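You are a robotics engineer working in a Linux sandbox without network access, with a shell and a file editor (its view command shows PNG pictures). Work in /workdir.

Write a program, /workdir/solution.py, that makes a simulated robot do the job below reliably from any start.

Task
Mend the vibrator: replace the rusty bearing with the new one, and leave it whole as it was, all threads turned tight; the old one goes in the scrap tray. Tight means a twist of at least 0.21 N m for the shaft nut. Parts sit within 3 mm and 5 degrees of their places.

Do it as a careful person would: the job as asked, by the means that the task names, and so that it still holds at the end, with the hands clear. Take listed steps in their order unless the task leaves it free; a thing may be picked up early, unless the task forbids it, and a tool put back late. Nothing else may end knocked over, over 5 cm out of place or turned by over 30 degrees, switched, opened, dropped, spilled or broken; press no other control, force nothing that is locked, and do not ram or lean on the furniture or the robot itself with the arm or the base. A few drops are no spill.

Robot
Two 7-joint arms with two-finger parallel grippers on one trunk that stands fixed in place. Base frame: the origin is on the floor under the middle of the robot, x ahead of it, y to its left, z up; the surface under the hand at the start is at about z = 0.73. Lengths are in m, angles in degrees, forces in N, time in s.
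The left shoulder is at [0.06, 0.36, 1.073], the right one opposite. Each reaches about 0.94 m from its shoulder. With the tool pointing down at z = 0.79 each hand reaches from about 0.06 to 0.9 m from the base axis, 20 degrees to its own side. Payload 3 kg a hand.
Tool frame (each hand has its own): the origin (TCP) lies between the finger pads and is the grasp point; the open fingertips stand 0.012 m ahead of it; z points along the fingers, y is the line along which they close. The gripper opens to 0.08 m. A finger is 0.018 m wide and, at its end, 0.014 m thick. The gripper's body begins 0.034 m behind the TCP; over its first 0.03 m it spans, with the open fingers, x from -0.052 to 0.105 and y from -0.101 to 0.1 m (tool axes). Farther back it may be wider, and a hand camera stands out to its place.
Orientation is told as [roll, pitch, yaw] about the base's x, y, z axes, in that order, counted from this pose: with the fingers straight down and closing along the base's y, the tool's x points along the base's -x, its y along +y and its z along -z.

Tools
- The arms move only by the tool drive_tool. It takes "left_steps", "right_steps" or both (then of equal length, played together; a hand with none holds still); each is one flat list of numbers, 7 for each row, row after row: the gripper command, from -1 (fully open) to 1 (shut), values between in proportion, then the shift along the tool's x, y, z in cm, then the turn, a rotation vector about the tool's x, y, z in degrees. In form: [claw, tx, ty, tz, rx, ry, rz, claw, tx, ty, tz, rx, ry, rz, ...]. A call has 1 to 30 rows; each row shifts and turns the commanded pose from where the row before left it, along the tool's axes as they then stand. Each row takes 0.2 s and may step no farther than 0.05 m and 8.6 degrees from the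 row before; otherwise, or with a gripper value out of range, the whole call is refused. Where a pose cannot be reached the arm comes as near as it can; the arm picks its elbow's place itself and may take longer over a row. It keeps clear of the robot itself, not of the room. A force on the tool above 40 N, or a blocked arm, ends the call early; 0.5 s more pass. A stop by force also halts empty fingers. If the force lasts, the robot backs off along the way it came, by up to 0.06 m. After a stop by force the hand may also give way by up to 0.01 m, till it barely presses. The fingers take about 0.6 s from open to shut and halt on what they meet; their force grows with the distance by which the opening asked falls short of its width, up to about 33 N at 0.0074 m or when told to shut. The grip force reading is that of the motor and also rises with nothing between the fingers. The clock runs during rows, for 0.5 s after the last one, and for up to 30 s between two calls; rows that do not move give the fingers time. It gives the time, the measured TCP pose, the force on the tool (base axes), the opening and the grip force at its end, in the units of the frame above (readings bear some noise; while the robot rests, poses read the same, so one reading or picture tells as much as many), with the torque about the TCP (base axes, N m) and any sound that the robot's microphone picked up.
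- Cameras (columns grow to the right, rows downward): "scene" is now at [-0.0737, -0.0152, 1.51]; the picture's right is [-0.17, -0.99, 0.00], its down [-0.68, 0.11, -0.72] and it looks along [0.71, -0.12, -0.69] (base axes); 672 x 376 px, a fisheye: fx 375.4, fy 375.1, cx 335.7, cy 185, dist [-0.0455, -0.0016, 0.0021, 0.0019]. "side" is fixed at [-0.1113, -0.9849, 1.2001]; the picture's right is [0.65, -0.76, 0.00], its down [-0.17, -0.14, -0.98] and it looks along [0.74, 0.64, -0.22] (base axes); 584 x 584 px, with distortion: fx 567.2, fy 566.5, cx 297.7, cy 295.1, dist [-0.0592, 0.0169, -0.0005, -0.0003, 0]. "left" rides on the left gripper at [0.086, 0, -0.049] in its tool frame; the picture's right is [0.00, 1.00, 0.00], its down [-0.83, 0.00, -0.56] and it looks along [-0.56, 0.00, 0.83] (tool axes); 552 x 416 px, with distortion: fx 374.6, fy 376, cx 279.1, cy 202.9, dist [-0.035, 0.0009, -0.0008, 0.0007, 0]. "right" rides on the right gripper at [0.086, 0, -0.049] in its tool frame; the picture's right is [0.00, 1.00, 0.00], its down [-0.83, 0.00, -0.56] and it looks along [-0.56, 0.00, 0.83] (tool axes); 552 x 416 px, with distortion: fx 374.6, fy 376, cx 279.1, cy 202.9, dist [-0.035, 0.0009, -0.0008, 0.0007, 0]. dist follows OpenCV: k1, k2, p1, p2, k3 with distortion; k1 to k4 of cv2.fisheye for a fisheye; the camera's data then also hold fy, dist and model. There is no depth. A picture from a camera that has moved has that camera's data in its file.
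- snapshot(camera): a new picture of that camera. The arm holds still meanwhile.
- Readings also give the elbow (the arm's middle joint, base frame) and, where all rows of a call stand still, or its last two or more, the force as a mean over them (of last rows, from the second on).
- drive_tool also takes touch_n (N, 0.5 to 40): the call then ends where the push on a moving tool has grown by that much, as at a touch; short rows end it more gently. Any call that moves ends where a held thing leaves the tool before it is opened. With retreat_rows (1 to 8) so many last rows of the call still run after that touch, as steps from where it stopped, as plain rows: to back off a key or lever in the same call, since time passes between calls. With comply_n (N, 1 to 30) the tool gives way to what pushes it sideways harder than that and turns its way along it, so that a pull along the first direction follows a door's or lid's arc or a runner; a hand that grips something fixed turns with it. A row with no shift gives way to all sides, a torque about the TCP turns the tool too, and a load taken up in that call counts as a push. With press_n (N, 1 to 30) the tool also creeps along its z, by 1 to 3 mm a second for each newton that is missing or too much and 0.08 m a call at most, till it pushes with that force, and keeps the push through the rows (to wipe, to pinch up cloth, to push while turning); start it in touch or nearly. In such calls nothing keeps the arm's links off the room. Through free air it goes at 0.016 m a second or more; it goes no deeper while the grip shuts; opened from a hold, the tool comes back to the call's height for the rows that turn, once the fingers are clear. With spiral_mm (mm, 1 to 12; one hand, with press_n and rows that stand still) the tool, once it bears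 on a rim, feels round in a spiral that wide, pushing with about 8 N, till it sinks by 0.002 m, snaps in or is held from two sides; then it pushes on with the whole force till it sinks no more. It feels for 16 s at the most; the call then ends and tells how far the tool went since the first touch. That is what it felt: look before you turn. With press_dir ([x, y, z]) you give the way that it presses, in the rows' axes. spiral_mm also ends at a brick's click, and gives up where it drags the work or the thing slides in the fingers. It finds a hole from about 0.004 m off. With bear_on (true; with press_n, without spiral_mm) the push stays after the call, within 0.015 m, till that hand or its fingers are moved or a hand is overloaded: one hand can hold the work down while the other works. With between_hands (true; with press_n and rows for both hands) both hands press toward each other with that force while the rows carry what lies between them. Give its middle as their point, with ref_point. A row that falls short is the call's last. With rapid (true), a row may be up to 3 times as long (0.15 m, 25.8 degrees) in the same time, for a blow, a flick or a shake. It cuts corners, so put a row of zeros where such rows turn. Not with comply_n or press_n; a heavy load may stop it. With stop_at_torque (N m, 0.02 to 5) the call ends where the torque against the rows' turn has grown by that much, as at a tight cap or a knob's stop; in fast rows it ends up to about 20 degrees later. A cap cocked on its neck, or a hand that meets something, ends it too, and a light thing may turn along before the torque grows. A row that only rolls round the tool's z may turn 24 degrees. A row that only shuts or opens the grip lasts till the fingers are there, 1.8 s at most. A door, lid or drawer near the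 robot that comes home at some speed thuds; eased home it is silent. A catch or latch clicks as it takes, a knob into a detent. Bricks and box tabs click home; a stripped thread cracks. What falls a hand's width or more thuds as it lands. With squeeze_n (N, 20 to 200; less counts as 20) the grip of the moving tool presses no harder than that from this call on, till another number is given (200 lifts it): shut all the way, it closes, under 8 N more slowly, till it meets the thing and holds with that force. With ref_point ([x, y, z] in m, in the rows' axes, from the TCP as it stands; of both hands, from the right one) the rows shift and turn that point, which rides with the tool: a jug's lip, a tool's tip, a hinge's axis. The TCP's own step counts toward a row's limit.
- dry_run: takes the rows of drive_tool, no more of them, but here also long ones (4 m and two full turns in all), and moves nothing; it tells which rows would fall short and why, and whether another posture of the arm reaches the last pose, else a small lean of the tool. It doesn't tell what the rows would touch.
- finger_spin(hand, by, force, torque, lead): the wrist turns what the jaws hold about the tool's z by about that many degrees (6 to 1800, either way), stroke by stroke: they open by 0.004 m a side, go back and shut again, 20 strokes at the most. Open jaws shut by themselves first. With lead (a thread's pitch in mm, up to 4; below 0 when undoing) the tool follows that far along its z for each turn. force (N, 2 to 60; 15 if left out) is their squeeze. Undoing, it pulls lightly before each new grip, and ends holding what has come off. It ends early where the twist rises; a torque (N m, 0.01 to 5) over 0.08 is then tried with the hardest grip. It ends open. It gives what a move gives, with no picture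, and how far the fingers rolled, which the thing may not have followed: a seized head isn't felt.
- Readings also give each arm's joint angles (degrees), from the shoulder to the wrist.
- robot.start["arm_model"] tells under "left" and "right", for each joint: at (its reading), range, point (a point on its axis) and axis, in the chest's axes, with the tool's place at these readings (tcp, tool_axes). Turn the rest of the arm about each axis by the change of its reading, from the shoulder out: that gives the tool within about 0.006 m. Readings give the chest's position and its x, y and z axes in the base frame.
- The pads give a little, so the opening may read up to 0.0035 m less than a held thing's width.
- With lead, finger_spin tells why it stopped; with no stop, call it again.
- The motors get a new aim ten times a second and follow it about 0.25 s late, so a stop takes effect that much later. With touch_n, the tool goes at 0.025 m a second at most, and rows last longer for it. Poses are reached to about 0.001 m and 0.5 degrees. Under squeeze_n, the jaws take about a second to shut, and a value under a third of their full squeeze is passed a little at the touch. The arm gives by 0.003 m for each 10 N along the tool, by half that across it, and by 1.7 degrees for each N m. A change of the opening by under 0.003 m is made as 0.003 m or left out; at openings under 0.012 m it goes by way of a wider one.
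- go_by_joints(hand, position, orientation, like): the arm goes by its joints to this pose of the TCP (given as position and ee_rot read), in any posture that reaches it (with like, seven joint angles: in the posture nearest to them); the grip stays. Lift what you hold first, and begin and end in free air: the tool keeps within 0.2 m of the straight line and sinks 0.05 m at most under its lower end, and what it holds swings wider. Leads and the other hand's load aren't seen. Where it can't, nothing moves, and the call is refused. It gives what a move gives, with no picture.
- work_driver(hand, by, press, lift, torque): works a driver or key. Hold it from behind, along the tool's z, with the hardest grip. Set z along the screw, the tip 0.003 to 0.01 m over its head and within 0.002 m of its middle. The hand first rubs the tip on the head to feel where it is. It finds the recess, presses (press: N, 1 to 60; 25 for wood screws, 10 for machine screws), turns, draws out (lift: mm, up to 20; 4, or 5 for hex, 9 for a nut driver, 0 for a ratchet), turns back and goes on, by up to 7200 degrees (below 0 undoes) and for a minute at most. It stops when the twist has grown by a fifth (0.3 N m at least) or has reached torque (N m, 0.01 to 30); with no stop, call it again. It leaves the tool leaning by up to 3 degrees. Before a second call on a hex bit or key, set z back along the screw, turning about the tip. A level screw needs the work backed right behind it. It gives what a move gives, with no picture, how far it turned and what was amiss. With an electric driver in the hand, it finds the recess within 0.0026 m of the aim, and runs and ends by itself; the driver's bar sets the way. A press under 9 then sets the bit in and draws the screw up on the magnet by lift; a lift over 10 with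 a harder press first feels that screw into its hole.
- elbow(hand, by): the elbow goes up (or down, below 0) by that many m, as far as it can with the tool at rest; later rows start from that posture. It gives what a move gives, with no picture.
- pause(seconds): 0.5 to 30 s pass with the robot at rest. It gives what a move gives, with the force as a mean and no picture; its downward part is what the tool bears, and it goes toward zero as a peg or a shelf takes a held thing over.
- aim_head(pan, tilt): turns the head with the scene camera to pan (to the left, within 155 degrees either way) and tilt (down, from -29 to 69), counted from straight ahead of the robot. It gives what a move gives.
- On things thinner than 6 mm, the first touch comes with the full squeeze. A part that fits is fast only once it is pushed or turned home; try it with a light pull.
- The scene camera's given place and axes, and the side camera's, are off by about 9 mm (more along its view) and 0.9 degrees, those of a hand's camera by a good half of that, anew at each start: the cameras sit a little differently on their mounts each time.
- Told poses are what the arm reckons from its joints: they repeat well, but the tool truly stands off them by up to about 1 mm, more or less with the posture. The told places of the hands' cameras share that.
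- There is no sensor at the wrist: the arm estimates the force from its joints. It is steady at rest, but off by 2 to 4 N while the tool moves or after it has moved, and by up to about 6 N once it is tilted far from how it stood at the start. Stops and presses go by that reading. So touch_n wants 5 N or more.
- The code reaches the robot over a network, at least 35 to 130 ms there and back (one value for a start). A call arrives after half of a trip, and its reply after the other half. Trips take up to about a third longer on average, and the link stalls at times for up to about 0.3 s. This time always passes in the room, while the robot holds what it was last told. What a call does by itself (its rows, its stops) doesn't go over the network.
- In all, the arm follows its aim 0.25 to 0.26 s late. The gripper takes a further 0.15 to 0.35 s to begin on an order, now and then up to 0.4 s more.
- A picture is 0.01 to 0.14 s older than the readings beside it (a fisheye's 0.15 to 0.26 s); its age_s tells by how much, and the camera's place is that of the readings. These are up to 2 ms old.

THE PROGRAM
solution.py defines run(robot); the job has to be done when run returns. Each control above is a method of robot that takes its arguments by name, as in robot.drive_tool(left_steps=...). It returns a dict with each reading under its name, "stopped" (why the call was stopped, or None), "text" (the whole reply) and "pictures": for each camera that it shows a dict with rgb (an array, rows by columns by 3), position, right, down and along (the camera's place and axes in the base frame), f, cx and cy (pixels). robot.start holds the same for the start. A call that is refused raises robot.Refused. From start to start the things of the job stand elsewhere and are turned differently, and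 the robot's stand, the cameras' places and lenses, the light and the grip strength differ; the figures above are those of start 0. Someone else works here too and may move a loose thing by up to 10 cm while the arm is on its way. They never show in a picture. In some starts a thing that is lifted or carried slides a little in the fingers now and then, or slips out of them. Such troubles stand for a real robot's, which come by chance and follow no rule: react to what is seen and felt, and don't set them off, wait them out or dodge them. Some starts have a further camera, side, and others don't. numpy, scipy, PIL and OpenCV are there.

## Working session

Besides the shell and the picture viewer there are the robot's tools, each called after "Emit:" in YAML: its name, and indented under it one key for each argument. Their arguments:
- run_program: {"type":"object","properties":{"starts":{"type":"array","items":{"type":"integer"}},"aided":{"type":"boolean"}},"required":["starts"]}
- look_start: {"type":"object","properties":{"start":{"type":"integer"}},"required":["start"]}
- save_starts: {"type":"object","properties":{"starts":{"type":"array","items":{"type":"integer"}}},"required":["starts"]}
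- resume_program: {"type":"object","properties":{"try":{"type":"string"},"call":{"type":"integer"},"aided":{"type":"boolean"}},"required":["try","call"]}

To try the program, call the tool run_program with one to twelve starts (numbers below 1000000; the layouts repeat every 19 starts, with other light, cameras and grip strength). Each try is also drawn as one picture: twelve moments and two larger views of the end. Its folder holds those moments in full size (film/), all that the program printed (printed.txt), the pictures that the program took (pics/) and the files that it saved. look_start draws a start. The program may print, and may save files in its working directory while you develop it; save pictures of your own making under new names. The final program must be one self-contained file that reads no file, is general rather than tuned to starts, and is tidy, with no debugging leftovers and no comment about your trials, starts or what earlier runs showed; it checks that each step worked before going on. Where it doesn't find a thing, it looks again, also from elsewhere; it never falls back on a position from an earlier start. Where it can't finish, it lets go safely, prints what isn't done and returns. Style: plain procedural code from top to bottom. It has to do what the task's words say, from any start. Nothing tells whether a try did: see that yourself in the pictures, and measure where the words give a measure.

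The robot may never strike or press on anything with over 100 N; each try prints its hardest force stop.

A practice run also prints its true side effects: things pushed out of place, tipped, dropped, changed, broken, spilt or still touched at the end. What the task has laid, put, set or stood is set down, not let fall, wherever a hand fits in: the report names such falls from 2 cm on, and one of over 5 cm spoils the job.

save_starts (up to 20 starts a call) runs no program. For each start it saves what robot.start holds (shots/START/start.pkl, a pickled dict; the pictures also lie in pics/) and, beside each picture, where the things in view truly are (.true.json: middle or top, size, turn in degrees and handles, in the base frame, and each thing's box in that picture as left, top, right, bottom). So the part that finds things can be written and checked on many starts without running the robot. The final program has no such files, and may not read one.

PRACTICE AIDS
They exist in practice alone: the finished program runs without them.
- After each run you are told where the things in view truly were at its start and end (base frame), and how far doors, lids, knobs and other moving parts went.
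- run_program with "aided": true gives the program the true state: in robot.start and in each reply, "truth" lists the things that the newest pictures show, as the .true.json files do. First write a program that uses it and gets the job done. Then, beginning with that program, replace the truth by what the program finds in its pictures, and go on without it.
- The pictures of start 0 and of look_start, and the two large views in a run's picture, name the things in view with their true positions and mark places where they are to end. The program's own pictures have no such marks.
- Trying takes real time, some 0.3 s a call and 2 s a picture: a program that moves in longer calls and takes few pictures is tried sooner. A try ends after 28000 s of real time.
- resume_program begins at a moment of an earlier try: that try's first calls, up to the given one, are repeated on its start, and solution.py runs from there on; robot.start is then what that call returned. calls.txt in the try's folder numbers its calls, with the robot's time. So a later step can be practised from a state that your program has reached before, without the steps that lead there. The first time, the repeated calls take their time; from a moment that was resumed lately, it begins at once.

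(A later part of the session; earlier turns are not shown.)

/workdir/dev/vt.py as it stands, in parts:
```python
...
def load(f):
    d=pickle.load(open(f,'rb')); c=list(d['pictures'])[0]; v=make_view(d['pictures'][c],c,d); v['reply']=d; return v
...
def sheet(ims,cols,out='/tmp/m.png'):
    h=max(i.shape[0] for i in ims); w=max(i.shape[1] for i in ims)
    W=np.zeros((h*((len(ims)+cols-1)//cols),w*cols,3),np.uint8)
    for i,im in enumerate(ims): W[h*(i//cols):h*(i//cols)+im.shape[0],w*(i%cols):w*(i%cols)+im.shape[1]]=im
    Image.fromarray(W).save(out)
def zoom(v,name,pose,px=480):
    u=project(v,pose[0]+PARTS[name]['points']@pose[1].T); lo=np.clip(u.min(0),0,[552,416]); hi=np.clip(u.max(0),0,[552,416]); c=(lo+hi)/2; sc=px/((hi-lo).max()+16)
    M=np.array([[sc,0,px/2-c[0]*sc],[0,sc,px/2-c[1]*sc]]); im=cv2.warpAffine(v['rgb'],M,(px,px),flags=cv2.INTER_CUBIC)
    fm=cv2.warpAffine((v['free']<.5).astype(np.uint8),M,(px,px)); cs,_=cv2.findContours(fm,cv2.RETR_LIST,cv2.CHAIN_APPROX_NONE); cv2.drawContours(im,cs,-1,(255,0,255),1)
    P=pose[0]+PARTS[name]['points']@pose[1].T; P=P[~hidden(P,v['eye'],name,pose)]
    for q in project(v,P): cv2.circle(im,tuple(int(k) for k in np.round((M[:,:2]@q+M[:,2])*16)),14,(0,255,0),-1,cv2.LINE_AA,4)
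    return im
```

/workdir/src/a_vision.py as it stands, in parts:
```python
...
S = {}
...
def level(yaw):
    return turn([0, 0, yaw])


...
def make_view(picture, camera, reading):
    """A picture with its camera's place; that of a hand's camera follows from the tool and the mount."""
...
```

```bash
cd /workdir/runs/012_start0; sed -n 1,140p printed.txt | cut -c1-230
```

```text
#1 [1] survey<run<run<<module> aim_head {'pan': 0, 'tilt': 47} 
#2 [2] survey<run<run<<module> pause {'seconds': 0.5} 
#3 [5] move<travel<park<head_view r n=10  p [0.4193, -0.56, 1.1126] e [0.0, 0.2, -29.1] F [-1.0, 1.5, -0.9] Mz 0.03 o 0.08 g 0.1 
#4 [8] move<travel<park<head_view l n=12  p [0.4196, 0.5605, 1.1136] e [0.0, -0.2, 29.3] F [-3.8, -0.2, 1.3] Mz 0.04 o 0.08 g 0.1 
#5 [8] look<head_view<survey<run PIC scene
        T new bearing [0.436, -0.072, 0.74] -19.0 0
        T weight cover [0.73, -0.15, 0.867] -90.0 0
        T scrap tray [0.778, 0.143, 0.734] -102.0 None
#6 [11] move<travel<use<survey r n=10  p [0.4419, -0.2351, 0.9702] e [0.2, 0.0, 18.1] F [-0.2, 0.1, -0.4] Mz 0.06 o 0.08 g 0.0 
#7 [13] move<travel<use<survey r n=3  p [0.4421, -0.2354, 0.9298] e [0.2, 0.0, 18.0] F [-0.4, -0.7, 0.9] Mz -0.01 o 0.08 g 0.1 
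#8 [13] look<use<survey<run PIC right
#9 [14] move<use<survey<run r n=5  p [0.5106, -0.2097, 0.8216] e [-0.2, -0.2, -1.9] F [0.8, 1.2, 0.2] Mz 0.12 o 0.08 g 0.0 
#10 [14] look<use<survey<run PIC right
#11 [18] move<use<survey<run r n=14  p [0.5212, -0.2193, 0.8219] e [-0.2, 0.1, 98.2] F [-0.7, -0.4, 0.5] Mz 0.05 o 0.08 g 0.1 
#12 [18] look<use<survey<run PIC right
#13 [21] move<use<survey<run r n=13  p [0.5346, -0.2084, 0.83] e [-0.1, 0.1, -172.0] F [-0.5, -0.3, -0.6] Mz 0.0 o 0.08 g 0.1 
#14 [21] look<use<survey<run PIC right
        T scrap tray [0.778, 0.143, 0.745] -102.0 0
#15 [24] move<use<survey<run r n=10  p [0.4775, -0.1719, 0.8143] e [-0.2, 42.0, 137.9] F [-0.8, -2.1, -2.0] Mz 0.17 o 0.08 g 0.0 
#16 [24] look<use<survey<run PIC right
#17 [26] move<use<survey<run r n=5  p [0.4653, -0.1608, 0.9334] e [-0.1, 41.9, 138.0] F [0.2, -1.7, -3.8] Mz 0.1 o 0.08 g 0.1 
#18 [26] look<use<survey<run PIC right
      mount right 0.13 [  1.6   0.7 -12.5] [-0.24  0.33 -0.55]
#19 [27] move<rise<travel<spot_part r n=2  p [0.4658, -0.1609, 0.9697] e [-0.1, 41.9, 138.0] F [-1.4, -1.4, -2.4] Mz 0.08 o 0.08 g 0.0 
#20 [31] move<travel<spot_part<survey r n=17  p [0.6936, -0.152, 1.0564] e [0.1, -0.1, 17.9] F [-1.7, 0.4, -1.0] Mz -0.02 o 0.08 g 0.0 
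#21 [31] look<spot_part<survey<run PIC right
      find cover [729.9, -149.6, 810.0] yaw 0.0 tilt 0.0 q 0.76 [0.24, 0.22, 0.15]
== take_off ['cover']
#22 [33] move<travel<take_off<run r n=4  p [0.7293, -0.1495, 0.9688] e [-0.1, 0.1, -0.1] F [0.5, -1.1, -1.4] Mz 0.13 o 0.0499 g 0.1 
#23 [34] move<travel<take_off<run r n=2  p [0.7297, -0.1492, 0.9419] e [0.0, 0.0, 0.0] F [1.0, 1.1, 1.2] Mz -0.07 o 0.0499 g 0.0 
#24 [35] move<settle<take_off<run r n=2  p [0.7296, -0.1492, 0.9421] e [0.0, 0.0, 0.0] F [0.9, 1.1, 1.2] Mz -0.07 o 0.0499 g 0.1 
#25 [37] move<feel<take_off<run r n=8 {'touch_n': 8} p [0.7296, -0.1492, 0.9165] e [0.0, 0.0, 0.0] F [-1.5, 1.9, -0.4] Mz 0.07 o 0.0499 g 0.1 
#26 [37] look<take_off<run<run PIC right
      find cover [729.9, -149.8, 810.0] yaw 0.0 tilt 0.0 q 0.53 []
#27 [38] move<settle<take_off<run r n=2  p [0.7297, -0.1491, 0.9166] e [0.0, 0.0, 0.0] F [-1.4, 2.0, -0.4] Mz 0.08 o 0.0499 g 0.1 
#28 [39] move<settle<take_off<run r n=2  p [0.7296, -0.1503, 0.9165] e [0.0, 0.0, 0.0] F [-1.3, 1.9, -0.5] Mz 0.1 o 0.0499 g 0.1 
#29 [40] move<settle<take_off<run r n=2  p [0.7301, -0.1502, 0.917] e [-0.1, 0.0, 0.0] F [-1.8, 1.4, -0.9] Mz 0.05 o 0.0499 g 0.2 
#30 [41] jaws<close_on<take_off<run r n=2  p [0.7301, -0.1498, 0.9171] e [0.0, 0.0, 0.0] F [-1.8, 2.3, -1.2] Mz -0.03 o 0.0251 g 32.8 
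#31 [44] move<take_off<run<run r n=10 {'touch_n': 40} p [0.7304, -0.1499, 0.9339] e [0.0, 0.0, 0.0] F [-1.8, 0.4, -3.5] Mz 0.0 o 0.0251 g 33.0  heard: pop
#32 [48] move<feel<take_off<run r n=16 {'touch_n': 12} p [0.7302, -0.1503, 1.0067] e [0.0, 0.0, 0.0] F [-0.5, -0.7, -3.4] Mz -0.06 o 0.0251 g 33.0 
== set_down ['cover']
#33 [49] move<rise<travel<set_down r n=2  p [0.7302, -0.1502, 1.0212] e [0.0, 0.0, 0.0] F [1.3, -0.8, -3.3] Mz -0.03 o 0.0251 g 32.8 
#34 [52] move<travel<set_down<take_off r n=11  p [0.5394, -0.4996, 1.021] e [-0.1, 0.0, 0.0] F [1.5, 0.3, -2.0] Mz 0.07 o 0.0251 g 33.5 
#35 [54] move<travel<set_down<take_off r n=6  p [0.5398, -0.5002, 0.86] e [0.0, 0.0, -0.1] F [-1.0, 0.4, -3.7] Mz -0.02 o 0.0251 g 32.9 
#36 [56] move<feel<lower_onto<set_down r n=13 {'touch_n': 7} p [0.5402, -0.4999, 0.8373] e [0.0, 0.0, 0.0] F [0.3, -0.6, -3.3] Mz 0.16 o 0.0251 g 33.4 TOUCH row 11
#37 [58] jaws<let_go<lower_onto<set_down r n=2  p [0.5404, -0.4999, 0.8374] e [0.0, 0.0, 0.0] F [0.0, -0.4, -0.7] Mz 0.14 o 0.049 g 0.1 
#38 [59] move<lower_onto<set_down<take_off r n=3  p [0.5398, -0.4995, 0.8974] e [-0.1, 0.0, 0.0] F [0.6, 0.0, -1.1] Mz -0.04 o 0.049 g 0.0 
#39 [59] look<set_down<take_off<run PIC right
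        T weight cover [0.54, -0.5, 0.786] -90.0 0
      find cover [539.7, -499.4, 730.0] yaw 0.0 tilt 0.0 q 0.50 [0.16, 0.13, 0.13]
== take_off ['nut']
#40 [61] move<rise<travel<take_off r n=3  p [0.5397, -0.4996, 0.9494] e [0.0, 0.0, -0.1] F [-1.1, 0.2, -1.6] Mz -0.04 o 0.0522 g 0.1 
#41 [64] move<travel<take_off<run r n=11  p [0.7299, -0.1498, 0.95] e [-0.1, 0.0, 0.0] F [-0.3, -0.2, 0.5] Mz 0.07 o 0.0522 g 0.0 
#42 [65] move<travel<take_off<run r n=2  p [0.7299, -0.1497, 0.939] e [0.0, 0.0, 0.0] F [0.5, -1.1, -0.1] Mz 0.2 o 0.0522 g 0.0 
#43 [65] look<take_off<run<run PIC right
        T half-moon weight [0.718, -0.15, 0.855] -90.0 0
        T half-moon weight [0.718, -0.15, 0.867] -90.0 0
        T shaft nut [0.73, -0.15, 0.881] -90.0 0
      find nut [729.8, -149.8, 873.0] yaw 0.3 tilt 0.0 q 0.88 [0.87, 0.2, 0.15]
      find upper weight [729.9, -149.8, 861.0] yaw -180.0 tilt 0.0 q 0.72 []
#44 [66] move<rise<travel<take_off r n=2  p [0.7295, -0.1496, 0.9496] e [0.0, 0.0, 0.0] F [0.5, -0.4, -1.0] Mz 0.0 o 0.0522 g 0.1 
#45 [67] move<travel<take_off<run r n=2  p [0.7296, -0.1495, 0.9496] e [0.0, 0.0, 0.0] F [0.4, -0.5, -1.0] Mz -0.01 o 0.0522 g 0.2 
#46 [68] move<travel<take_off<run r n=2  p [0.7296, -0.1501, 0.9153] e [0.0, 0.0, 0.0] F [1.0, -0.4, -0.5] Mz 0.15 o 0.0522 g 0.0 
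#47 [69] move<settle<take_off<run r n=2  p [0.7299, -0.1502, 0.9156] e [0.0, 0.0, 0.0] F [1.3, -0.6, -0.8] Mz 0.14 o 0.0522 g 0.1 
#48 [71] move<feel<take_off<run r n=8 {'touch_n': 8} p [0.7303, -0.15, 0.8884] e [0.0, 0.0, 0.0] F [-1.0, 0.9, -1.2] Mz 0.01 o 0.0522 g 0.1 
#49 [71] look<take_off<run<run PIC right
        T rusty bearing [0.73, -0.15, 0.827] -90.0 0
      find nut [730.2, -149.7, 873.0] yaw 0.5 tilt 0.0 q 0.76 [0.74, 0.69, 0.67]
#50 [72] move<settle<take_off<run r n=2  p [0.7303, -0.15, 0.8884] e [0.0, 0.0, 0.0] F [-1.0, 0.8, -1.2] Mz 0.02 o 0.0522 g 0.0 
#51 [73] move<unscrew<take_off<run r n=2  p [0.7301, -0.15, 0.8894] e [0.0, 0.0, 0.0] F [-1.1, 1.3, -0.8] Mz 0.01 o 0.0522 g 0.1 
#52 [76] nut_stroke<unscrew<take_off<run r n=6  p [0.7301, -0.1502, 0.8893] e [0.1, 0.1, -59.6] F [-0.8, -1.0, -0.6] Mz 0.05 o 0.0283 g 33.2 
#53 [81] nut_stroke<unscrew<take_off<run r n=25  p [0.7294, -0.15, 0.8901] e [0.0, 0.1, -149.0] F [-5.1, -1.2, 3.2] Mz 0.12 o 0.0283 g 32.7 
#54 [82] move<unscrew<take_off<run r n=2  p [0.7294, -0.15, 0.8901] e [0.0, 0.1, -149.1] F [-4.9, -1.1, 3.3] Mz 0.1 o 0.0283 g 32.4 
#55 [88] nut_stroke<unscrew<take_off<run r n=16  p [0.7301, -0.1499, 0.8897] e [0.1, 0.1, -59.4] F [-0.1, -0.2, 1.2] Mz -0.07 o 0.0283 g 32.8 
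#56 [91] nut_stroke<unscrew<take_off<run r n=14  p [0.7303, -0.1495, 0.8905] e [0.1, 0.2, -149.5] F [-1.4, 0.5, 1.7] Mz 0.11 o 0.0274 g 33.1 
#57 [92] move<unscrew<take_off<run r n=2  p [0.7303, -0.1495, 0.8905] e [0.1, 0.2, -149.6] F [-0.6, 0.4, -0.6] Mz 0.1 o 0.0274 g 32.7 
#58 [97] nut_stroke<unscrew<take_off<run r n=15  p [0.7302, -0.1499, 0.8909] e [0.1, 0.1, -59.9] F [-1.4, -1.1, -0.9] Mz 0.04 o 0.0274 g 33.5 
#59 [100] nut_stroke<unscrew<take_off<run r n=14  p [0.7295, -0.1501, 0.8918] e [0.1, 0.1, -149.1] F [-5.3, -0.6, 1.2] Mz 0.07 o 0.0274 g 32.8 
#60 [101] move<unscrew<take_off<run r n=2  p [0.7295, -0.1501, 0.8918] e [0.1, 0.1, -149.1] F [-4.6, -0.2, -0.8] Mz 0.06 o 0.0274 g 33.2 
#61 [107] nut_stroke<unscrew<take_off<run r n=15  p [0.7301, -0.1497, 0.8911] e [0.0, 0.0, -59.6] F [-0.1, -1.5, -0.2] Mz 0.06 o 0.0274 g 32.8 
#62 [110] nut_stroke<unscrew<take_off<run r n=14  p [0.7298, -0.15, 0.8919] e [0.1, 0.0, -149.2] F [-5.0, -1.8, 1.0] Mz -0.14 o 0.0274 g 33.5 
#63 [111] move<unscrew<take_off<run r n=2  p [0.7298, -0.15, 0.8919] e [0.1, -0.1, -149.2] F [-4.3, -1.4, -0.5] Mz -0.14 o 0.0274 g 33.3 
#64 [116] nut_stroke<unscrew<take_off<run r n=15  p [0.7302, -0.1499, 0.8929] e [0.2, 0.0, -59.8] F [-3.3, 0.3, -0.5] Mz 0.1 o 0.0274 g 33.0 
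#65 [120] nut_stroke<unscrew<take_off<run r n=14  p [0.7298, -0.15, 0.8938] e [0.2, 0.0, -149.3] F [-3.5, -1.1, 1.9] Mz -0.01 o 0.0274 g 32.9 
#66 [121] move<unscrew<take_off<run r n=2  p [0.7298, -0.15, 0.8938] e [0.2, 0.0, -149.3] F [-3.5, -1.2, 2.0] Mz -0.04 o 0.0274 g 33.2 
#67 [126] nut_stroke<unscrew<take_off<run r n=16  p [0.7301, -0.1498, 0.8939] e [0.0, -0.3, -59.6] F [-3.0, -1.5, -0.1] Mz -0.17 o 0.0274 g 32.8 
#68 [130] nut_stroke<unscrew<take_off<run r n=14  p [0.73, -0.1498, 0.8947] e [0.1, -0.1, -149.5] F [-1.5, -1.5, 1.5] Mz 0.02 o 0.0274 g 33.3 
#69 [130] move<unscrew<take_off<run r n=2  p [0.73, -0.1498, 0.8947] e [0.1, -0.1, -149.5] F [-1.3, -1.5, 1.6] Mz 0.02 o 0.0274 g 33.0 
#70 [135] nut_stroke<unscrew<take_off<run r n=15  p [0.73, -0.1502, 0.8943] e [0.2, 0.2, -59.8] F [-2.0, -0.1, -0.6] Mz 0.06 o 0.0274 g 33.4 
#71 [139] nut_stroke<unscrew<take_off<run r n=14  p [0.7296, -0.1499, 0.8951] e [0.1, 0.0, -149.4] F [-5.3, -0.8, 1.2] Mz 0.08 o 0.0274 g 32.7 
#72 [140] move<unscrew<take_off<run r n=2  p [0.7296, -0.1499, 0.8951] e [0.1, 0.0, -149.4] F [-4.6, -0.2, -0.7] Mz 0.07 o 0.0274 g 32.7 
#73 [145] nut_stroke<unscrew<take_off<run r n=15  p [0.73, -0.1497, 0.8953] e [0.0, 0.2, -59.5] F [-3.9, -1.5, -0.6] Mz 0.08 o 0.0274 g 32.9 
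#74 [148] nut_stroke<unscrew<take_off<run r n=14  p [0.7301, -0.1494, 0.896] e [0.0, 0.1, -149.4] F [-3.2, -1.5, 2.2] Mz 0.11 o 0.0274 g 32.5 
#75 [149] jaws<close_on<unscrew<take_off r n=2  p [0.7301, -0.1495, 0.896] e [0.1, 0.2, -149.4] F [-1.1, -1.2, 2.0] Mz 0.13 o 0.0274 g 33.6 
#76 [151] move<feel<unscrew<take_off r n=5 {'touch_n': 7} p [0.7299, -0.1496, 0.9029] e [0.1, 0.1, -149.6] F [0.4, -0.8, -1.0] Mz 0.02 o 0.0274 g 33.6 
#77 [152] move<feel<take_off<run r n=4 {'touch_n': 12} p [0.73, -0.1497, 0.9147] e [0.1, 0.2, -149.6] F [-0.9, -0.2, -0.9] Mz -0.01 o 0.0274 g 32.8 
== set_down ['nut']
#78 [153] move<rise<travel<set_down r n=2  p [0.7297, -0.1501, 0.9488] e [0.1, 0.1, -149.6] F [0.0, 0.8, -0.3] Mz 0.11 o 0.0274 g 33.3 
#79 [155] move<travel<set_down<take_off r n=8  p [0.4803, -0.1994, 0.9494] e [0.1, 0.1, -149.6] F [0.4, -0.3, -1.8] Mz -0.02 o 0.0274 g 32.9 
#80 [157] move<travel<set_down<take_off r n=6  p [0.4804, -0.1985, 0.7672] e [0.1, 0.2, -149.6] F [-0.7, -0.2, -1.0] Mz -0.01 o 0.0274 g 33.4 
#81 [160] move<feel<lower_onto<set_down r n=13 {'touch_n': 7} p [0.4801, -0.1994, 0.7456] e [0.1, 0.1, -149.6] F [-0.3, 0.7, 1.1] Mz 0.04 o 0.0274 g 33.0 TOUCH row 10
#82 [161] jaws<let_go<lower_onto<set_down r n=2  p [0.4801, -0.1994, 0.7456] e [0.1, 0.1, -149.6] F [0.1, 1.0, 0.1] Mz 0.04 o 0.0524 g 0.0 
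#83 [162] move<lower_onto<set_down<take_off r n=3  p [0.4802, -0.1999, 0.8054] e [0.1, 0.2, -149.6] F [-0.7, 0.4, -0.4] Mz 0.09 o 0.0524 g 0.1 
#84 [162] look<set_down<take_off<run PIC right
        T shaft nut [0.48, -0.199, 0.738] -81.0 0
      find nut [480.4, -199.3, 730.0] yaw 9.1 tilt 0.0 q 0.90 [0.21, 0.18, 0.16]
== take_off ['upper weight']
#85 [164] move<rise<travel<take_off r n=5  p [0.4801, -0.1994, 0.95] e [0.1, 0.2, -149.6] F [-0.6, -0.2, -0.7] Mz 0.06 o 0.0764 g 0.1 
#86 [168] move<travel<take_off<run r n=17  p [0.7188, -0.1507, 0.9497] e [-0.1, -0.1, 90.0] F [0.4, 1.2, -0.9] Mz 0.08 o 0.0764 g 0.0 
#87 [169] move<travel<take_off<run r n=2  p [0.7183, -0.1502, 0.9157] e [-0.1, -0.1, 90.0] F [0.1, 0.4, 0.1] Mz 0.1 o 0.0764 g 0.1 
#88 [170] move<settle<take_off<run r n=2  p [0.7183, -0.1502, 0.9159] e [-0.1, -0.1, 90.0] F [0.2, 0.5, 0.3] Mz 0.11 o 0.0764 g 0.0 
#89 [173] move<feel<take_off<run r n=12 {'touch_n': 8} p [0.7185, -0.15, 0.8743] e [-0.2, -0.1, 90.0] F [-0.5, 1.9, -0.4] Mz 0.12 o 0.0764 g 0.0 
#90 [173] look<take_off<run<run PIC right
      find upper weight [730.0, -149.7, 861.0] yaw -174.8 tilt 0.0 q 0.64 []
#91 [174] move<settle<take_off<run r n=2  p [0.7182, -0.1514, 0.874] e [-0.1, 0.0, 95.1] F [-0.7, -0.5, -0.5] Mz 0.01 o 0.0764 g 0.1 
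#92 [175] move<settle<take_off<run r n=2  p [0.7182, -0.1514, 0.874] e [-0.1, 0.0, 95.0] F [-0.6, -0.6, -0.4] Mz 0.02 o 0.0764 g 0.1 
#93 [176] move<settle<take_off<run r n=2  p [0.7193, -0.1503, 0.8753] e [-0.1, 0.0, 95.0] F [0.9, -0.6, -0.4] Mz -0.04 o 0.0764 g 0.1 
#94 [178] jaws<close_on<take_off<run r n=2  p [0.7189, -0.1502, 0.8751] e [-0.1, 0.0, 95.0] F [1.1, -0.9, -0.6] Mz -0.01 o 0.0524 g 33.6 
#95 [181] move<feel<take_off<run r n=9 {'touch_n': 12} p [0.7192, -0.1505, 0.9128] e [-0.1, -0.1, 95.0] F [-0.6, 0.4, -3.5] Mz -0.07 o 0.0524 g 32.7 
== set_down ['upper weight']
#96 [182] move<rise<travel<set_down r n=2  p [0.7194, -0.1506, 0.9505] e [-0.1, -0.1, 95.0] F [0.4, 1.2, -1.4] Mz 0.11 o 0.0524 g 33.0 
#97 [184] move<travel<set_down<take_off r n=7  p [0.5494, -0.3001, 0.9501] e [-0.1, 0.0, 95.0] F [-2.5, 1.2, -4.3] Mz -0.05 o 0.0524 g 33.5 
#98 [185] move<travel<set_down<take_off r n=6  p [0.5491, -0.2997, 0.7652] e [-0.1, 0.0, 95.1] F [-1.2, 0.1, -3.0] Mz 0.02 o 0.0524 g 32.5 
#99 [188] move<feel<lower_onto<set_down r n=13 {'touch_n': 7} p [0.5499, -0.3007, 0.7443] e [-0.1, 0.0, 95.0] F [-1.1, -0.5, -1.8] Mz 0.13 o 0.0524 g 33.3 TOUCH row 10
#100 [189] jaws<let_go<lower_onto<set_down r n=2  p [0.5497, -0.2994, 0.7442] e [-0.1, 0.0, 95.0] F [-1.1, -0.4, 0.3] Mz 0.13 o 0.0766 g 0.0 
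#101 [190] move<lower_onto<set_down<take_off r n=3  p [0.5495, -0.2994, 0.8038] e [-0.1, 0.0, 95.0] F [-1.1, 0.6, -1.5] Mz 0.08 o 0.0766 g 0.2 
#102 [190] look<set_down<take_off<run PIC right
        T half-moon weight [0.55, -0.299, 0.736] -90.0 0
      find upper weight [561.5, -299.0, 730.0] yaw 179.8 tilt 0.0 q 0.80 [0.27, 0.17, 0.15]
== take_off ['lower weight']
#103 [192] move<rise<travel<take_off r n=5  p [0.5499, -0.2994, 0.9497] e [-0.1, -0.1, 95.1] F [0.6, 0.7, -1.6] Mz 0.06 o 0.0766 g 0.1 
#104 [194] move<travel<take_off<run r n=7  p [0.7188, -0.1489, 0.9497] e [0.2, -0.1, 89.9] F [0.6, -0.9, 0.8] Mz -0.06 o 0.0766 g 0.1 
#105 [195] move<travel<take_off<run r n=2  p [0.7187, -0.1494, 0.9161] e [0.1, -0.1, 89.9] F [0.7, -0.2, -0.6] Mz -0.06 o 0.0766 g 0.0 
#106 [196] move<settle<take_off<run r n=2  p [0.7187, -0.1495, 0.9161] e [0.1, -0.2, 89.9] F [0.7, -0.1, -0.5] Mz -0.06 o 0.0766 g 0.2 
#107 [200] move<feel<take_off<run r n=15 {'touch_n': 8} p [0.7194, -0.1492, 0.8626] e [0.1, -0.2, 89.9] F [-0.3, -0.1, -0.2] Mz 0.04 o 0.0766 g 0.2 
#108 [200] look<take_off<run<run PIC right
        T half-moon weight [0.719, -0.15, 0.855] -90.0 0
      find lower weight [730.6, -149.2, 849.0] yaw -179.6 tilt 0.0 q 0.73 []
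#109 [201] move<settle<take_off<run r n=2  p [0.7193, -0.1492, 0.8627] e [0.1, -0.2, 90.4] F [-0.5, 0.2, 0.2] Mz 0.03 o 0.0766 g 0.1 
#110 [203] jaws<close_on<take_off<run r n=2  p [0.719, -0.149, 0.8626] e [0.2, -0.2, 90.4] F [-1.2, 0.2, 0.1] Mz 0.02 o 0.0524 g 33.0 
```

View /workdir/runs/012_start0/film.png

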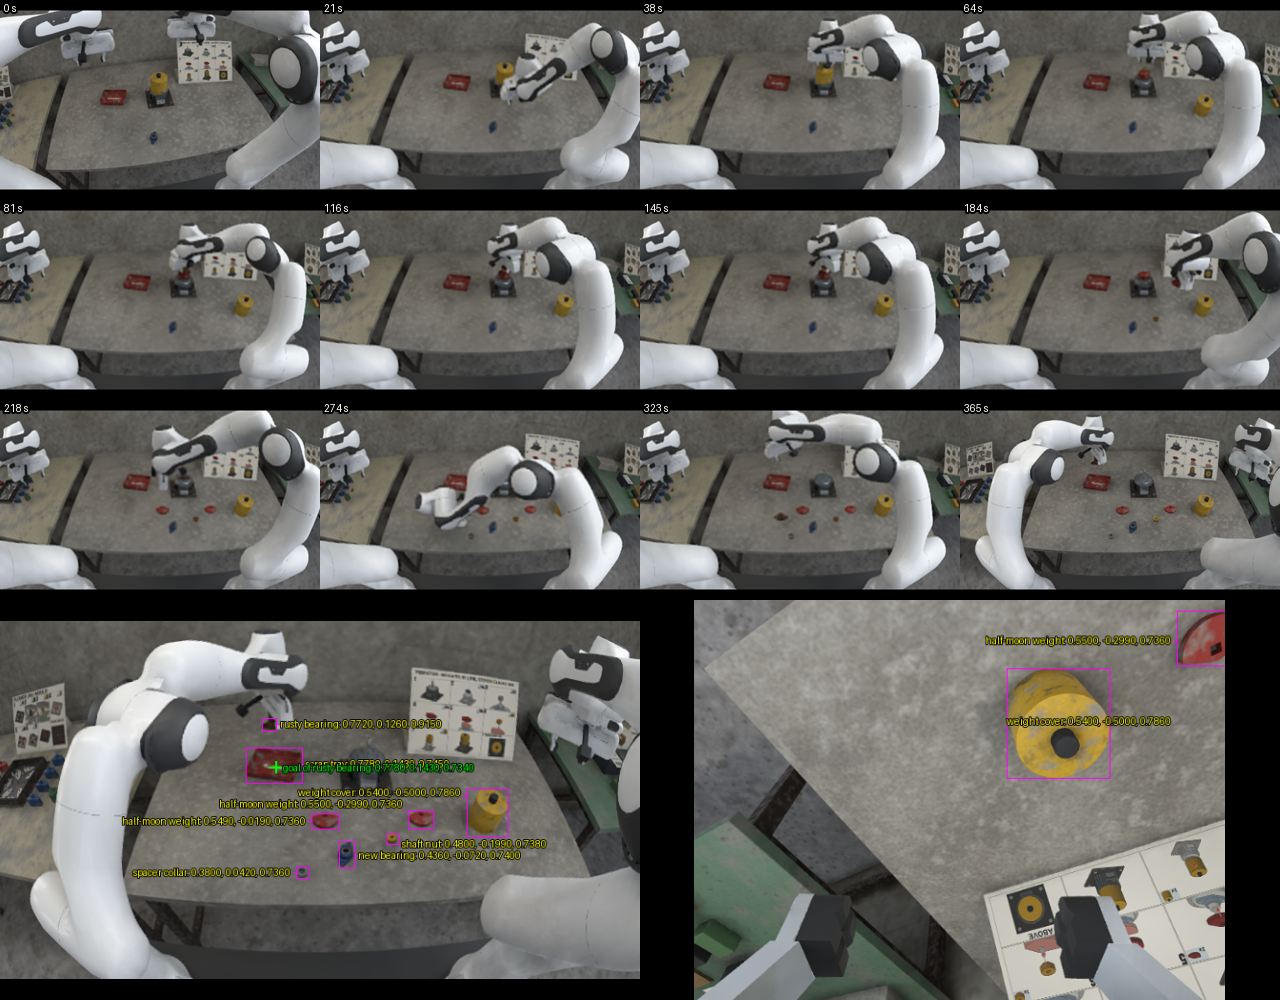

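```bash
cd /workdir/runs/012_start0; sed -n 141,270p printed.txt | cut -c1-230; ls pics | tail -20; cat /workdir/dev/vt.py
```

```text
#111 [206] move<feel<take_off<run r n=12 {'touch_n': 12} p [0.7197, -0.149, 0.9133] e [0.2, -0.2, 90.4] F [-1.8, 0.8, -2.3] Mz 0.16 o 0.0524 g 32.7 
== set_down ['lower weight']
#112 [207] move<rise<travel<set_down r n=2  p [0.7191, -0.1491, 0.9504] e [0.2, -0.2, 90.4] F [-0.7, 1.4, -4.0] Mz -0.08 o 0.0524 g 32.6 
#113 [209] move<travel<set_down<take_off r n=7  p [0.5484, -0.0189, 0.9503] e [0.2, -0.2, 90.4] F [-1.7, 1.7, -2.9] Mz -0.06 o 0.0524 g 33.1 
#114 [211] move<travel<set_down<take_off r n=6  p [0.5486, -0.0195, 0.7665] e [0.1, -0.1, 90.4] F [0.1, -0.7, -3.6] Mz -0.02 o 0.0524 g 33.2 
#115 [213] move<feel<lower_onto<set_down r n=13 {'touch_n': 7} p [0.5488, -0.019, 0.7436] e [0.1, -0.1, 90.4] F [-2.4, 0.0, -1.3] Mz 0.06 o 0.0524 g 32.9 TOUCH row 10
#116 [215] jaws<let_go<lower_onto<set_down r n=2  p [0.5488, -0.0189, 0.7437] e [0.1, -0.1, 90.4] F [-2.2, -0.1, 1.0] Mz 0.07 o 0.0766 g 0.2 
#117 [216] move<lower_onto<set_down<take_off r n=3  p [0.5485, -0.0192, 0.804] e [0.2, -0.1, 90.4] F [-0.6, 0.0, 0.5] Mz 0.01 o 0.0766 g 0.0 
#118 [216] look<set_down<take_off<run PIC right
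        T half-moon weight [0.549, -0.019, 0.736] -90.0 0
      find lower weight [560.2, -18.9, 730.0] yaw 179.9 tilt 0.0 q 0.80 [0.24, 0.21, 0.16]
== take_off ['spacer']
#119 [218] move<rise<travel<take_off r n=5  p [0.5482, -0.019, 0.9504] e [0.1, -0.2, 90.4] F [-1.1, 0.0, -0.7] Mz -0.1 o 0.0506 g 0.0 
#120 [222] move<travel<take_off<run r n=18  p [0.7295, -0.1505, 0.9498] e [0.0, 41.8, 124.9] F [-1.7, -2.5, -0.3] Mz 0.13 o 0.0506 g 0.1 
#121 [223] move<travel<take_off<run r n=2  p [0.7294, -0.1498, 0.9161] e [0.0, 41.8, 124.9] F [-2.8, -2.3, -0.5] Mz 0.31 o 0.0506 g 0.0 
#122 [224] move<settle<take_off<run r n=2  p [0.7294, -0.1502, 0.9158] e [0.0, 41.8, 124.9] F [-2.9, -2.4, -0.6] Mz 0.32 o 0.0506 g 0.1 
#123 [225] move<settle<take_off<run r n=2  p [0.7301, -0.1499, 0.916] e [0.0, 41.8, 124.9] F [-2.3, -1.4, -1.0] Mz 0.21 o 0.0506 g 0.0 
#124 [229] move<feel<take_off<run r n=17 {'touch_n': 8} p [0.7308, -0.1503, 0.8536] e [0.0, 41.8, 124.9] F [-1.2, -2.0, -0.6] Mz 0.17 o 0.0506 g 0.0 
#125 [229] look<take_off<run<run PIC right
        T spacer collar [0.73, -0.15, 0.843] -90.0 0
      find spacer [729.8, -149.7, 837.0] yaw 0.0 tilt 0.0 q 0.95 [0.39, 0.25, 0.21]
#126 [230] move<settle<take_off<run r n=2  p [0.7308, -0.1502, 0.8538] e [0.0, 41.8, 124.9] F [-1.2, -2.0, -0.6] Mz 0.17 o 0.0506 g 0.0 
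#127 [231] move<settle<take_off<run r n=2  p [0.7298, -0.1492, 0.8538] e [0.0, 41.8, 124.9] F [-0.6, -3.2, -0.9] Mz 0.17 o 0.0506 g 0.2 
#128 [233] jaws<close_on<take_off<run r n=2  p [0.7298, -0.1492, 0.8538] e [0.0, 41.8, 124.9] F [-0.7, -3.4, -0.8] Mz 0.19 o 0.0265 g 32.8 
#129 [236] move<feel<take_off<run r n=14 {'touch_n': 12} p [0.7291, -0.1492, 0.9158] e [0.0, 41.8, 124.9] F [-2.0, -2.1, -2.7] Mz 0.25 o 0.0265 g 33.1 
== set_down ['spacer']
#130 [237] move<rise<travel<set_down r n=2  p [0.729, -0.1482, 0.9502] e [-0.1, 41.8, 124.8] F [-1.7, -0.7, -2.5] Mz -0.02 o 0.0265 g 33.3 
#131 [240] move<travel<set_down<take_off r n=11  p [0.3791, 0.0421, 0.9506] e [0.0, 41.8, 124.9] F [-1.1, -2.2, -0.1] Mz 0.12 o 0.0265 g 32.3 
#132 [242] move<travel<set_down<take_off r n=6  p [0.3792, 0.0419, 0.7684] e [0.0, 41.8, 124.9] F [-1.3, -2.0, -0.5] Mz 0.34 o 0.0265 g 32.7 
#133 [244] move<feel<lower_onto<set_down r n=13 {'touch_n': 7} p [0.3796, 0.0422, 0.7468] e [0.0, 41.8, 124.9] F [-3.2, -1.4, -0.1] Mz 0.42 o 0.0265 g 33.0 TOUCH row 10
#134 [246] jaws<let_go<lower_onto<set_down r n=2  p [0.3796, 0.0422, 0.7468] e [0.0, 41.8, 124.9] F [-3.0, -1.4, -0.1] Mz 0.41 o 0.0515 g 0.1 
#135 [247] move<lower_onto<set_down<take_off r n=3  p [0.3791, 0.0417, 0.8067] e [0.0, 41.8, 124.9] F [-1.7, -1.7, -1.9] Mz 0.0 o 0.0515 g 0.0 
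#136 [247] look<set_down<take_off<run PIC right
        T spacer collar [0.38, 0.042, 0.736] -90.0 0
      find spacer [379.8, 41.9, 730.0] yaw 0.0 tilt 0.0 q 0.90 [0.29, 0.26, 0.25]
== take_off ['old bearing']
#137 [249] move<rise<travel<take_off r n=5  p [0.3792, 0.0418, 0.9505] e [0.0, 41.8, 124.9] F [-1.8, -0.8, -3.6] Mz 0.18 o 0.0635 g 0.0 
#138 [252] move<travel<take_off<run r n=11  p [0.7291, -0.1516, 0.9497] e [0.0, 41.8, 124.8] F [-1.5, -0.5, -1.0] Mz 0.15 o 0.0635 g 0.0 
#139 [253] move<travel<take_off<run r n=2  p [0.7293, -0.1508, 0.9159] e [0.0, 41.8, 124.9] F [-2.5, -1.8, -0.7] Mz 0.25 o 0.0635 g 0.0 
#140 [254] move<settle<take_off<run r n=2  p [0.7293, -0.1507, 0.9163] e [0.0, 41.8, 124.9] F [-2.5, -1.7, -0.4] Mz 0.24 o 0.0635 g 0.1 
#141 [255] move<settle<take_off<run r n=2  p [0.7303, -0.1504, 0.9162] e [0.0, 41.8, 124.9] F [-3.0, -1.7, -0.7] Mz 0.3 o 0.0635 g 0.1 
#142 [256] move<settle<take_off<run r n=2  p [0.7303, -0.1495, 0.9161] e [0.0, 41.8, 124.9] F [-2.7, -2.0, -1.5] Mz 0.29 o 0.0635 g 0.1 
#143 [260] move<feel<take_off<run r n=20 {'touch_n': 8} p [0.7297, -0.1499, 0.842] e [0.0, 41.8, 124.9] F [-2.6, -1.5, -1.7] Mz 0.21 o 0.0635 g 0.1 
#144 [260] look<take_off<run<run PIC right
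      find old bearing [730.0, -149.4, 817.0] yaw 90.3 tilt 0.0 q 0.77 []
#145 [262] move<settle<take_off<run r n=2  p [0.7297, -0.15, 0.8421] e [0.0, 41.8, 124.9] F [-2.6, -1.5, -1.6] Mz 0.21 o 0.0635 g 0.0 
#146 [262] move<settle<take_off<run r n=2  p [0.7298, -0.1491, 0.8412] e [0.0, 41.8, 124.9] F [-2.8, -1.9, -1.4] Mz 0.27 o 0.0635 g 0.0 
#147 [265] jaws<close_on<take_off<run r n=2  p [0.7297, -0.1491, 0.8412] e [0.0, 41.8, 124.9] F [-3.4, -2.2, -1.2] Mz 0.3 o 0.0396 g 33.5 
#148 [269] move<feel<take_off<run r n=18 {'touch_n': 12} p [0.73, -0.1483, 0.923] e [0.0, 41.8, 124.9] F [-1.3, -2.4, -4.7] Mz 0.21 o 0.0396 g 33.3 
== set_down ['old bearing']
#149 [270] move<rise<travel<set_down r n=2  p [0.7294, -0.1483, 0.95] e [0.0, 41.8, 124.9] F [-0.8, -0.6, -2.8] Mz 0.15 o 0.0396 g 32.7 
#150 [272] move<travel<set_down<take_off r n=10  p [0.4996, 0.1015, 0.9495] e [0.0, 41.8, 124.9] F [-0.9, -1.6, -3.7] Mz 0.22 o 0.0396 g 32.9 
#151 [274] move<travel<set_down<take_off r n=6  p [0.4997, 0.101, 0.7752] e [0.0, 41.8, 124.9] F [-0.6, -2.1, -4.4] Mz 0.14 o 0.0396 g 32.9 
#152 [277] move<feel<lower_onto<set_down r n=13 {'touch_n': 7} p [0.4999, 0.1018, 0.754] e [0.0, 41.8, 124.9] F [-0.3, -1.4, -0.8] Mz 0.12 o 0.0396 g 32.7 TOUCH row 10
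#153 [278] jaws<let_go<lower_onto<set_down r n=2  p [0.4999, 0.1017, 0.754] e [0.0, 41.8, 124.9] F [-0.2, -1.6, -0.8] Mz 0.1 o 0.0635 g 0.1 
#154 [279] move<lower_onto<set_down<take_off r n=3  p [0.4995, 0.1016, 0.8138] e [0.0, 41.8, 124.9] F [-2.1, -2.9, -0.7] Mz 0.16 o 0.0635 g 0.1 
#155 [279] look<set_down<take_off<run PIC right
        T rusty bearing [0.5, 0.101, 0.74] -90.0 0
      find old bearing [500.2, 101.2, 730.0] yaw 90.1 tilt 0.0 q 0.82 [0.18, 0.17, 0.16]
== scrap ['old bearing']
#156 [281] move<rise<travel<park r n=5  p [0.4996, 0.1014, 0.9498] e [0.0, 41.8, 124.9] F [-1.7, -2.3, -0.7] Mz 0.25 o 0.0635 g 0.0 
#157 [286] move<travel<park<use r n=21  p [0.4176, -0.56, 1.1129] e [0.3, -0.1, -29.2] F [0.4, 0.0, -0.9] Mz 0.14 o 0.0635 g 0.0 
#158 [289] move<travel<use<scrap l n=11  p [0.4535, 0.2258, 0.9504] e [0.2, -0.2, -18.7] F [-1.5, -1.6, -1.0] Mz 0.17 o 0.08 g 0.1 
#159 [290] move<travel<use<scrap l n=2  p [0.4532, 0.2265, 0.93] e [0.1, -0.2, -18.7] F [-2.4, 0.4, 0.7] Mz 0.23 o 0.08 g 0.0 
#160 [290] look<use<scrap<run PIC left
#161 [292] move<use<scrap<run l n=5  p [0.5224, 0.2006, 0.8218] e [-0.1, -0.2, 1.2] F [-2.3, 1.3, 0.7] Mz 0.1 o 0.08 g 0.1 
#162 [292] look<use<scrap<run PIC left
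#163 [295] move<use<scrap<run l n=14  p [0.5326, 0.2103, 0.8223] e [0.3, 0.1, -98.5] F [-0.5, 0.7, 0.4] Mz 0.05 o 0.08 g 0.1 
#164 [295] look<use<scrap<run PIC left
#165 [298] move<use<scrap<run l n=13  p [0.5463, 0.1982, 0.831] e [-0.1, 0.3, 171.3] F [-2.6, 0.2, 0.3] Mz 0.01 o 0.08 g 0.2 
#166 [298] look<use<scrap<run PIC left
#167 [301] move<use<scrap<run l n=10  p [0.4892, 0.1635, 0.8143] e [0.0, 42.2, -138.6] F [2.8, -0.7, -0.5] Mz 0.06 o 0.08 g 0.2 
#168 [301] look<use<scrap<run PIC left
#169 [303] move<use<scrap<run l n=5  p [0.4761, 0.1518, 0.9338] e [0.0, 42.1, -138.7] F [0.1, -0.3, 0.0] Mz 0.0 o 0.08 g 0.0 
#170 [303] look<use<scrap<run PIC left
      mount left 0.12 [-3.2 -1.7  0.5] [-0.25 -0.24 -0.7 ]
#171 [304] move<rise<travel<spot_part l n=2  p [0.4761, 0.1521, 0.9499] e [0.0, 42.1, -138.6] F [-0.4, 1.6, -0.6] Mz -0.23 o 0.08 g 0.1 
#172 [308] move<travel<spot_part<scrap l n=18  p [0.6674, 0.1725, 1.01] e [0.3, -0.2, -16.9] F [-1.8, 0.9, 1.6] Mz 0.13 o 0.08 g 0.0 
#173 [308] look<spot_part<scrap<run PIC left
      find tray [780.7, 143.6, 730.0] yaw 78.2 tilt 0.0 q 0.39 [0.25, 0.17, 0.16]
#174 [311] move<travel<spot_part<scrap l n=8  p [0.6809, 0.0752, 1.0101] e [0.1, -0.2, 32.9] F [-3.1, 0.9, -0.4] Mz 0.09 o 0.08 g 0.0 
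#175 [311] look<spot_part<scrap<run PIC left
      find tray [777.6, 141.2, 730.0] yaw 80.0 tilt 0.0 q 0.30 [0.24, 0.2, 0.19]
#176 [315] move<travel<spot_part<scrap l n=14  p [0.7331, 0.245, 1.0105] e [0.0, -0.1, -66.9] F [-2.8, -0.6, 0.5] Mz 0.13 o 0.08 g 0.1 
#177 [315] look<spot_part<scrap<run PIC left
      find tray [775.3, 146.2, 730.0] yaw 78.5 tilt 0.0 q 0.37 [0.29, 0.25, 0.17]
== locate ['tray']
#178 [318] move<travel<park<use l n=14  p [0.4195, 0.5594, 1.1128] e [-0.1, 0.0, 29.1] F [-1.0, -1.4, 0.2] Mz 0.1 o 0.08 g 0.1 
#179 [323] move<travel<spot_part<locate r n=19  p [0.6812, 0.0723, 1.0102] e [0.0, -0.1, 34.7] F [0.3, -1.3, 0.0] Mz 0.06 o 0.0635 g 0.0 
#180 [323] look<spot_part<locate<scrap PIC right
      find tray [778.9, 142.6, 730.0] yaw 79.3 tilt 0.0 q 0.40 [0.28, 0.24, 0.15]
#181 [328] move<travel<park<head_view r n=19  p [0.4178, -0.5606, 1.1123] e [0.1, -0.1, -29.1] F [0.6, 0.0, 0.1] Mz 0.03 o 0.0635 g 0.0 
#182 [328] look<head_view<locate<scrap PIC scene
#183 [333] move<travel<spot_part<locate r n=19  p [0.6825, 0.0722, 1.0104] e [0.0, 0.1, 34.7] F [-0.4, -1.3, 0.3] Mz -0.06 o 0.0635 g 0.1 
#184 [333] look<spot_part<locate<scrap PIC right
      find tray [780.0, 144.7, 730.0] yaw 78.0 tilt 0.0 q 0.43 [0.29, 0.27, 0.24]
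#185 [334] move<travel<spot_part<locate r n=2  p [0.6535, 0.0701, 1.0101] e [0.0, 0.1, 35.7] F [0.8, -0.7, -1.5] Mz -0.01 o 0.0635 g 0.1 
#186 [334] look<spot_part<locate<scrap PIC right
      find tray [777.7, 140.9, 730.0] yaw 80.2 tilt 0.0 q 0.38 [0.28, 0.27, 0.23]
#187 [336] move<travel<spot_part<locate r n=8  p [0.7386, 0.022, 1.0104] e [0.1, -0.2, 86.0] F [-1.2, -0.8, -1.3] Mz 0.12 o 0.0635 g 0.0 
#188 [336] look<spot_part<locate<scrap PIC right
      find tray [780.5, 141.8, 730.0] yaw 78.5 tilt 0.0 q 0.44 [0.36, 0.31, 0.17]
#189 [340] move<travel<spot_part<locate r n=14  p [0.6346, 0.1659, 1.0104] e [-0.1, -0.2, -14.1] F [0.4, -1.7, -1.0] Mz 0.19 o 0.0635 g 0.0 
#190 [340] look<spot_part<locate<scrap PIC right
      find tray [780.0, 142.7, 730.0] yaw 78.6 tilt 0.0 q 0.46 [0.3, 0.28, 0.19]
== pick_up ['old bearing', 'left', np.float64(285.09121776895574), 0]
#191 [345] move<travel<park<use r n=21  p [0.4184, -0.5604, 1.1141] e [0.2, -0.1, -29.1] F [-0.6, 0.1, 0.4] Mz -0.01 o 0.0635 g 0.2 
#192 [350] move<travel<pick_up<scrap l n=14  p [0.5008, 0.1013, 0.9499] e [0.4, 0.1, -74.9] F [-3.5, 1.0, -0.3] Mz -0.08 o 0.0639 g 0.1 
#193 [351] move<travel<pick_up<scrap l n=5  p [0.5016, 0.1011, 0.8107] e [0.4, 0.1, -74.9] F [-1.6, 1.9, 0.8] Mz 0.01 o 0.0639 g 0.0 
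#194 [351] look<pick_up<scrap<run PIC left
      find old bearing [500.3, 101.1, 730.0] yaw 90.0 tilt 0.0 q 0.67 [0.15, 0.14, 0.11]
#195 [353] move<settle<pick_up<scrap l n=2  p [0.5019, 0.1018, 0.7811] e [0.4, 0.1, -74.9] F [-3.1, -0.3, 1.5] Mz 0.05 o 0.0639 g 0.0 
#196 [354] move<settle<pick_up<scrap l n=2  p [0.5008, 0.101, 0.7812] e [0.4, 0.1, -74.9] F [-4.6, -1.2, 1.1] Mz -0.02 o 0.0639 g 0.0 
#197 [355] move<settle<pick_up<scrap l n=2  p [0.5008, 0.101, 0.7812] e [0.4, 0.1, -74.9] F [-4.6, -1.3, 1.2] Mz -0.02 o 0.0639 g 0.0 
#198 [357] move<feel<pick_up<scrap l n=9 {'touch_n': 8} p [0.5008, 0.1009, 0.7507] e [0.4, 0.1, -74.9] F [-2.4, -0.2, 1.9] Mz 0.15 o 0.0639 g 0.0 
#199 [360] jaws<close_on<pick_up<scrap l n=2  p [0.5007, 0.1001, 0.7508] e [0.4, 0.1, -74.9] F [-0.7, -0.7, 0.9] Mz 0.13 o 0.0384 g 32.6 
#200 [362] move<rise<travel<scrap l n=6  p [0.4995, 0.0998, 0.9494] e [0.4, 0.1, -74.9] F [-2.2, 2.0, -1.9] Mz 0.19 o 0.0384 g 32.6 
#201 [364] move<travel<scrap<run l n=8  p [0.7714, 0.1259, 0.95] e [0.7, 0.1, -62.0] F [-1.7, 1.7, -1.7] Mz 0.26 o 0.0384 g 33.1 
#202 [365] move<travel<scrap<run l n=2  p [0.7721, 0.1255, 0.9256] e [0.8, 0.1, -61.9] F [-2.1, 0.6, -2.2] Mz 0.11 o 0.0384 g 32.6 
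#203 [365] look<scrap<run<run PIC left
        T rusty bearing [0.772, 0.126, 0.915] -77.0 0
      find tray [778.1, 144.9, 730.0] yaw 78.1 tilt 0.0 q 0.28 [0.23, 0.19, 0.18]
Traceback (most recent call last):
  File "solution.py", line 1232, in run
    try: _run(robot)
         ~~~~^^^^^^^
  File "solution.py", line 1173, in run
    scrap('old bearing')
    ~~~~~^^^^^^^^^^^^^^^
  File "solution.py", line 1228, in inner
208_left.json
208_left.png
210_left.json
210_left.png
214_right.json
214_right.png
216_scene.json
216_scene.png
218_right.json
218_right.png
220_right.json
220_right.png
222_right.json
222_right.png
224_right.json
224_right.png
229_left.json
229_left.png
239_left.json
239_left.png
import sys,pickle,time,numpy as np,cv2
from PIL import Image
np.set_printoptions(precision=4, suppress=True, linewidth=170)
exec(open('/workdir/src/a_vision.py').read())
S['mount']={}
S['white']={c:np.float32([140,140,136]) for c in ('left','right','scene')}
def load(f):
    d=pickle.load(open(f,'rb')); c=list(d['pictures'])[0]; v=make_view(d['pictures'][c],c,d); v['reply']=d; return v
def draw(v,items,sc=2,crop=None):
    im=cv2.resize(v['rgb'],None,fx=sc,fy=sc,interpolation=cv2.INTER_CUBIC).copy()
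    cs,_=cv2.findContours(cv2.resize((v['free']<.5).astype(np.uint8),None,fx=sc,fy=sc),cv2.RETR_LIST,cv2.CHAIN_APPROX_NONE); cv2.drawContours(im,cs,-1,(255,0,255),1)
    for name,pose in items:
        P=pose[0]+PARTS[name]['points']@pose[1].T; P=P[~hidden(P,v['eye'],name,pose)]
        for u in project(v,P): cv2.circle(im,tuple(int(k) for k in np.round(((u+.5)*sc-.5)*16)),12,(0,255,0),-1,cv2.LINE_AA,4)
    return im
def sheet(ims,cols,out='/tmp/m.png'):
    h=max(i.shape[0] for i in ims); w=max(i.shape[1] for i in ims)
    W=np.zeros((h*((len(ims)+cols-1)//cols),w*cols,3),np.uint8)
    for i,im in enumerate(ims): W[h*(i//cols):h*(i//cols)+im.shape[0],w*(i%cols):w*(i%cols)+im.shape[1]]=im
    Image.fromarray(W).save(out)
def zoom(v,name,pose,px=480):
    u=project(v,pose[0]+PARTS[name]['points']@pose[1].T); lo=np.clip(u.min(0),0,[552,416]); hi=np.clip(u.max(0),0,[552,416]); c=(lo+hi)/2; sc=px/((hi-lo).max()+16)
    M=np.array([[sc,0,px/2-c[0]*sc],[0,sc,px/2-c[1]*sc]]); im=cv2.warpAffine(v['rgb'],M,(px,px),flags=cv2.INTER_CUBIC)
    fm=cv2.warpAffine((v['free']<.5).astype(np.uint8),M,(px,px)); cs,_=cv2.findContours(fm,cv2.RETR_LIST,cv2.CHAIN_APPROX_NONE); cv2.drawContours(im,cs,-1,(255,0,255),1)
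    P=pose[0]+PARTS[name]['points']@pose[1].T; P=P[~hidden(P,v['eye'],name,pose)]
    for q in project(v,P): cv2.circle(im,tuple(int(k) for k in np.round((M[:,:2]@q+M[:,2])*16)),14,(0,255,0),-1,cv2.LINE_AA,4)
    return im
```

```bash
cd /workdir; cat > dev/lg.py <<'E'
exec(open('/workdir/dev/vt.py').read())
import glob,os
def logs(run):
    d=glob.glob(f'/workdir/runs/{run}*')[0]
    L=pickle.load(open(d+'/log.pkl','rb'))
    P=sorted(p for p in glob.glob(d+'/pics/*.png') if not os.path.basename(p).startswith('000_'))
    P=sorted(P,key=lambda p:int(os.path.basename(p).split('_')[0]))
    assert len(P)>=len(L),(len(P),len(L))
    P=P[-len(L):] if len(P)>len(L) else P
    for e,p in zip(L,P):
        assert e['camera'] in p,(e['camera'],p)
        e['file']=p
    return {e['n']:e for e in L}
def view_of(e):
    S['mount']=dict(e['mount']); S['white'].update(e['white']); S['at']=dict(e['at']); S['stack']=list(e['stack']); S['axis']=e['axis']; S['held']=dict(e['held'])
    return make_view(dict(e['picture'],rgb=np.array(Image.open(e['file']).convert('RGB'))),e['camera'],e['now'])
E
cat > /tmp/a.py <<'E'
exec(open('/workdir/dev/lg.py').read())
L=logs('012')
ims=[]
for n in (173,175,177,203):
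    e=L[n]; v=view_of(e); pose=(np.array([.778,.143,.73]),level(78))
    ims.append(zoom(v,'tray',pose,640))
sheet(ims,2)
E
python /tmp/a.py
```

```text
(no output)
```

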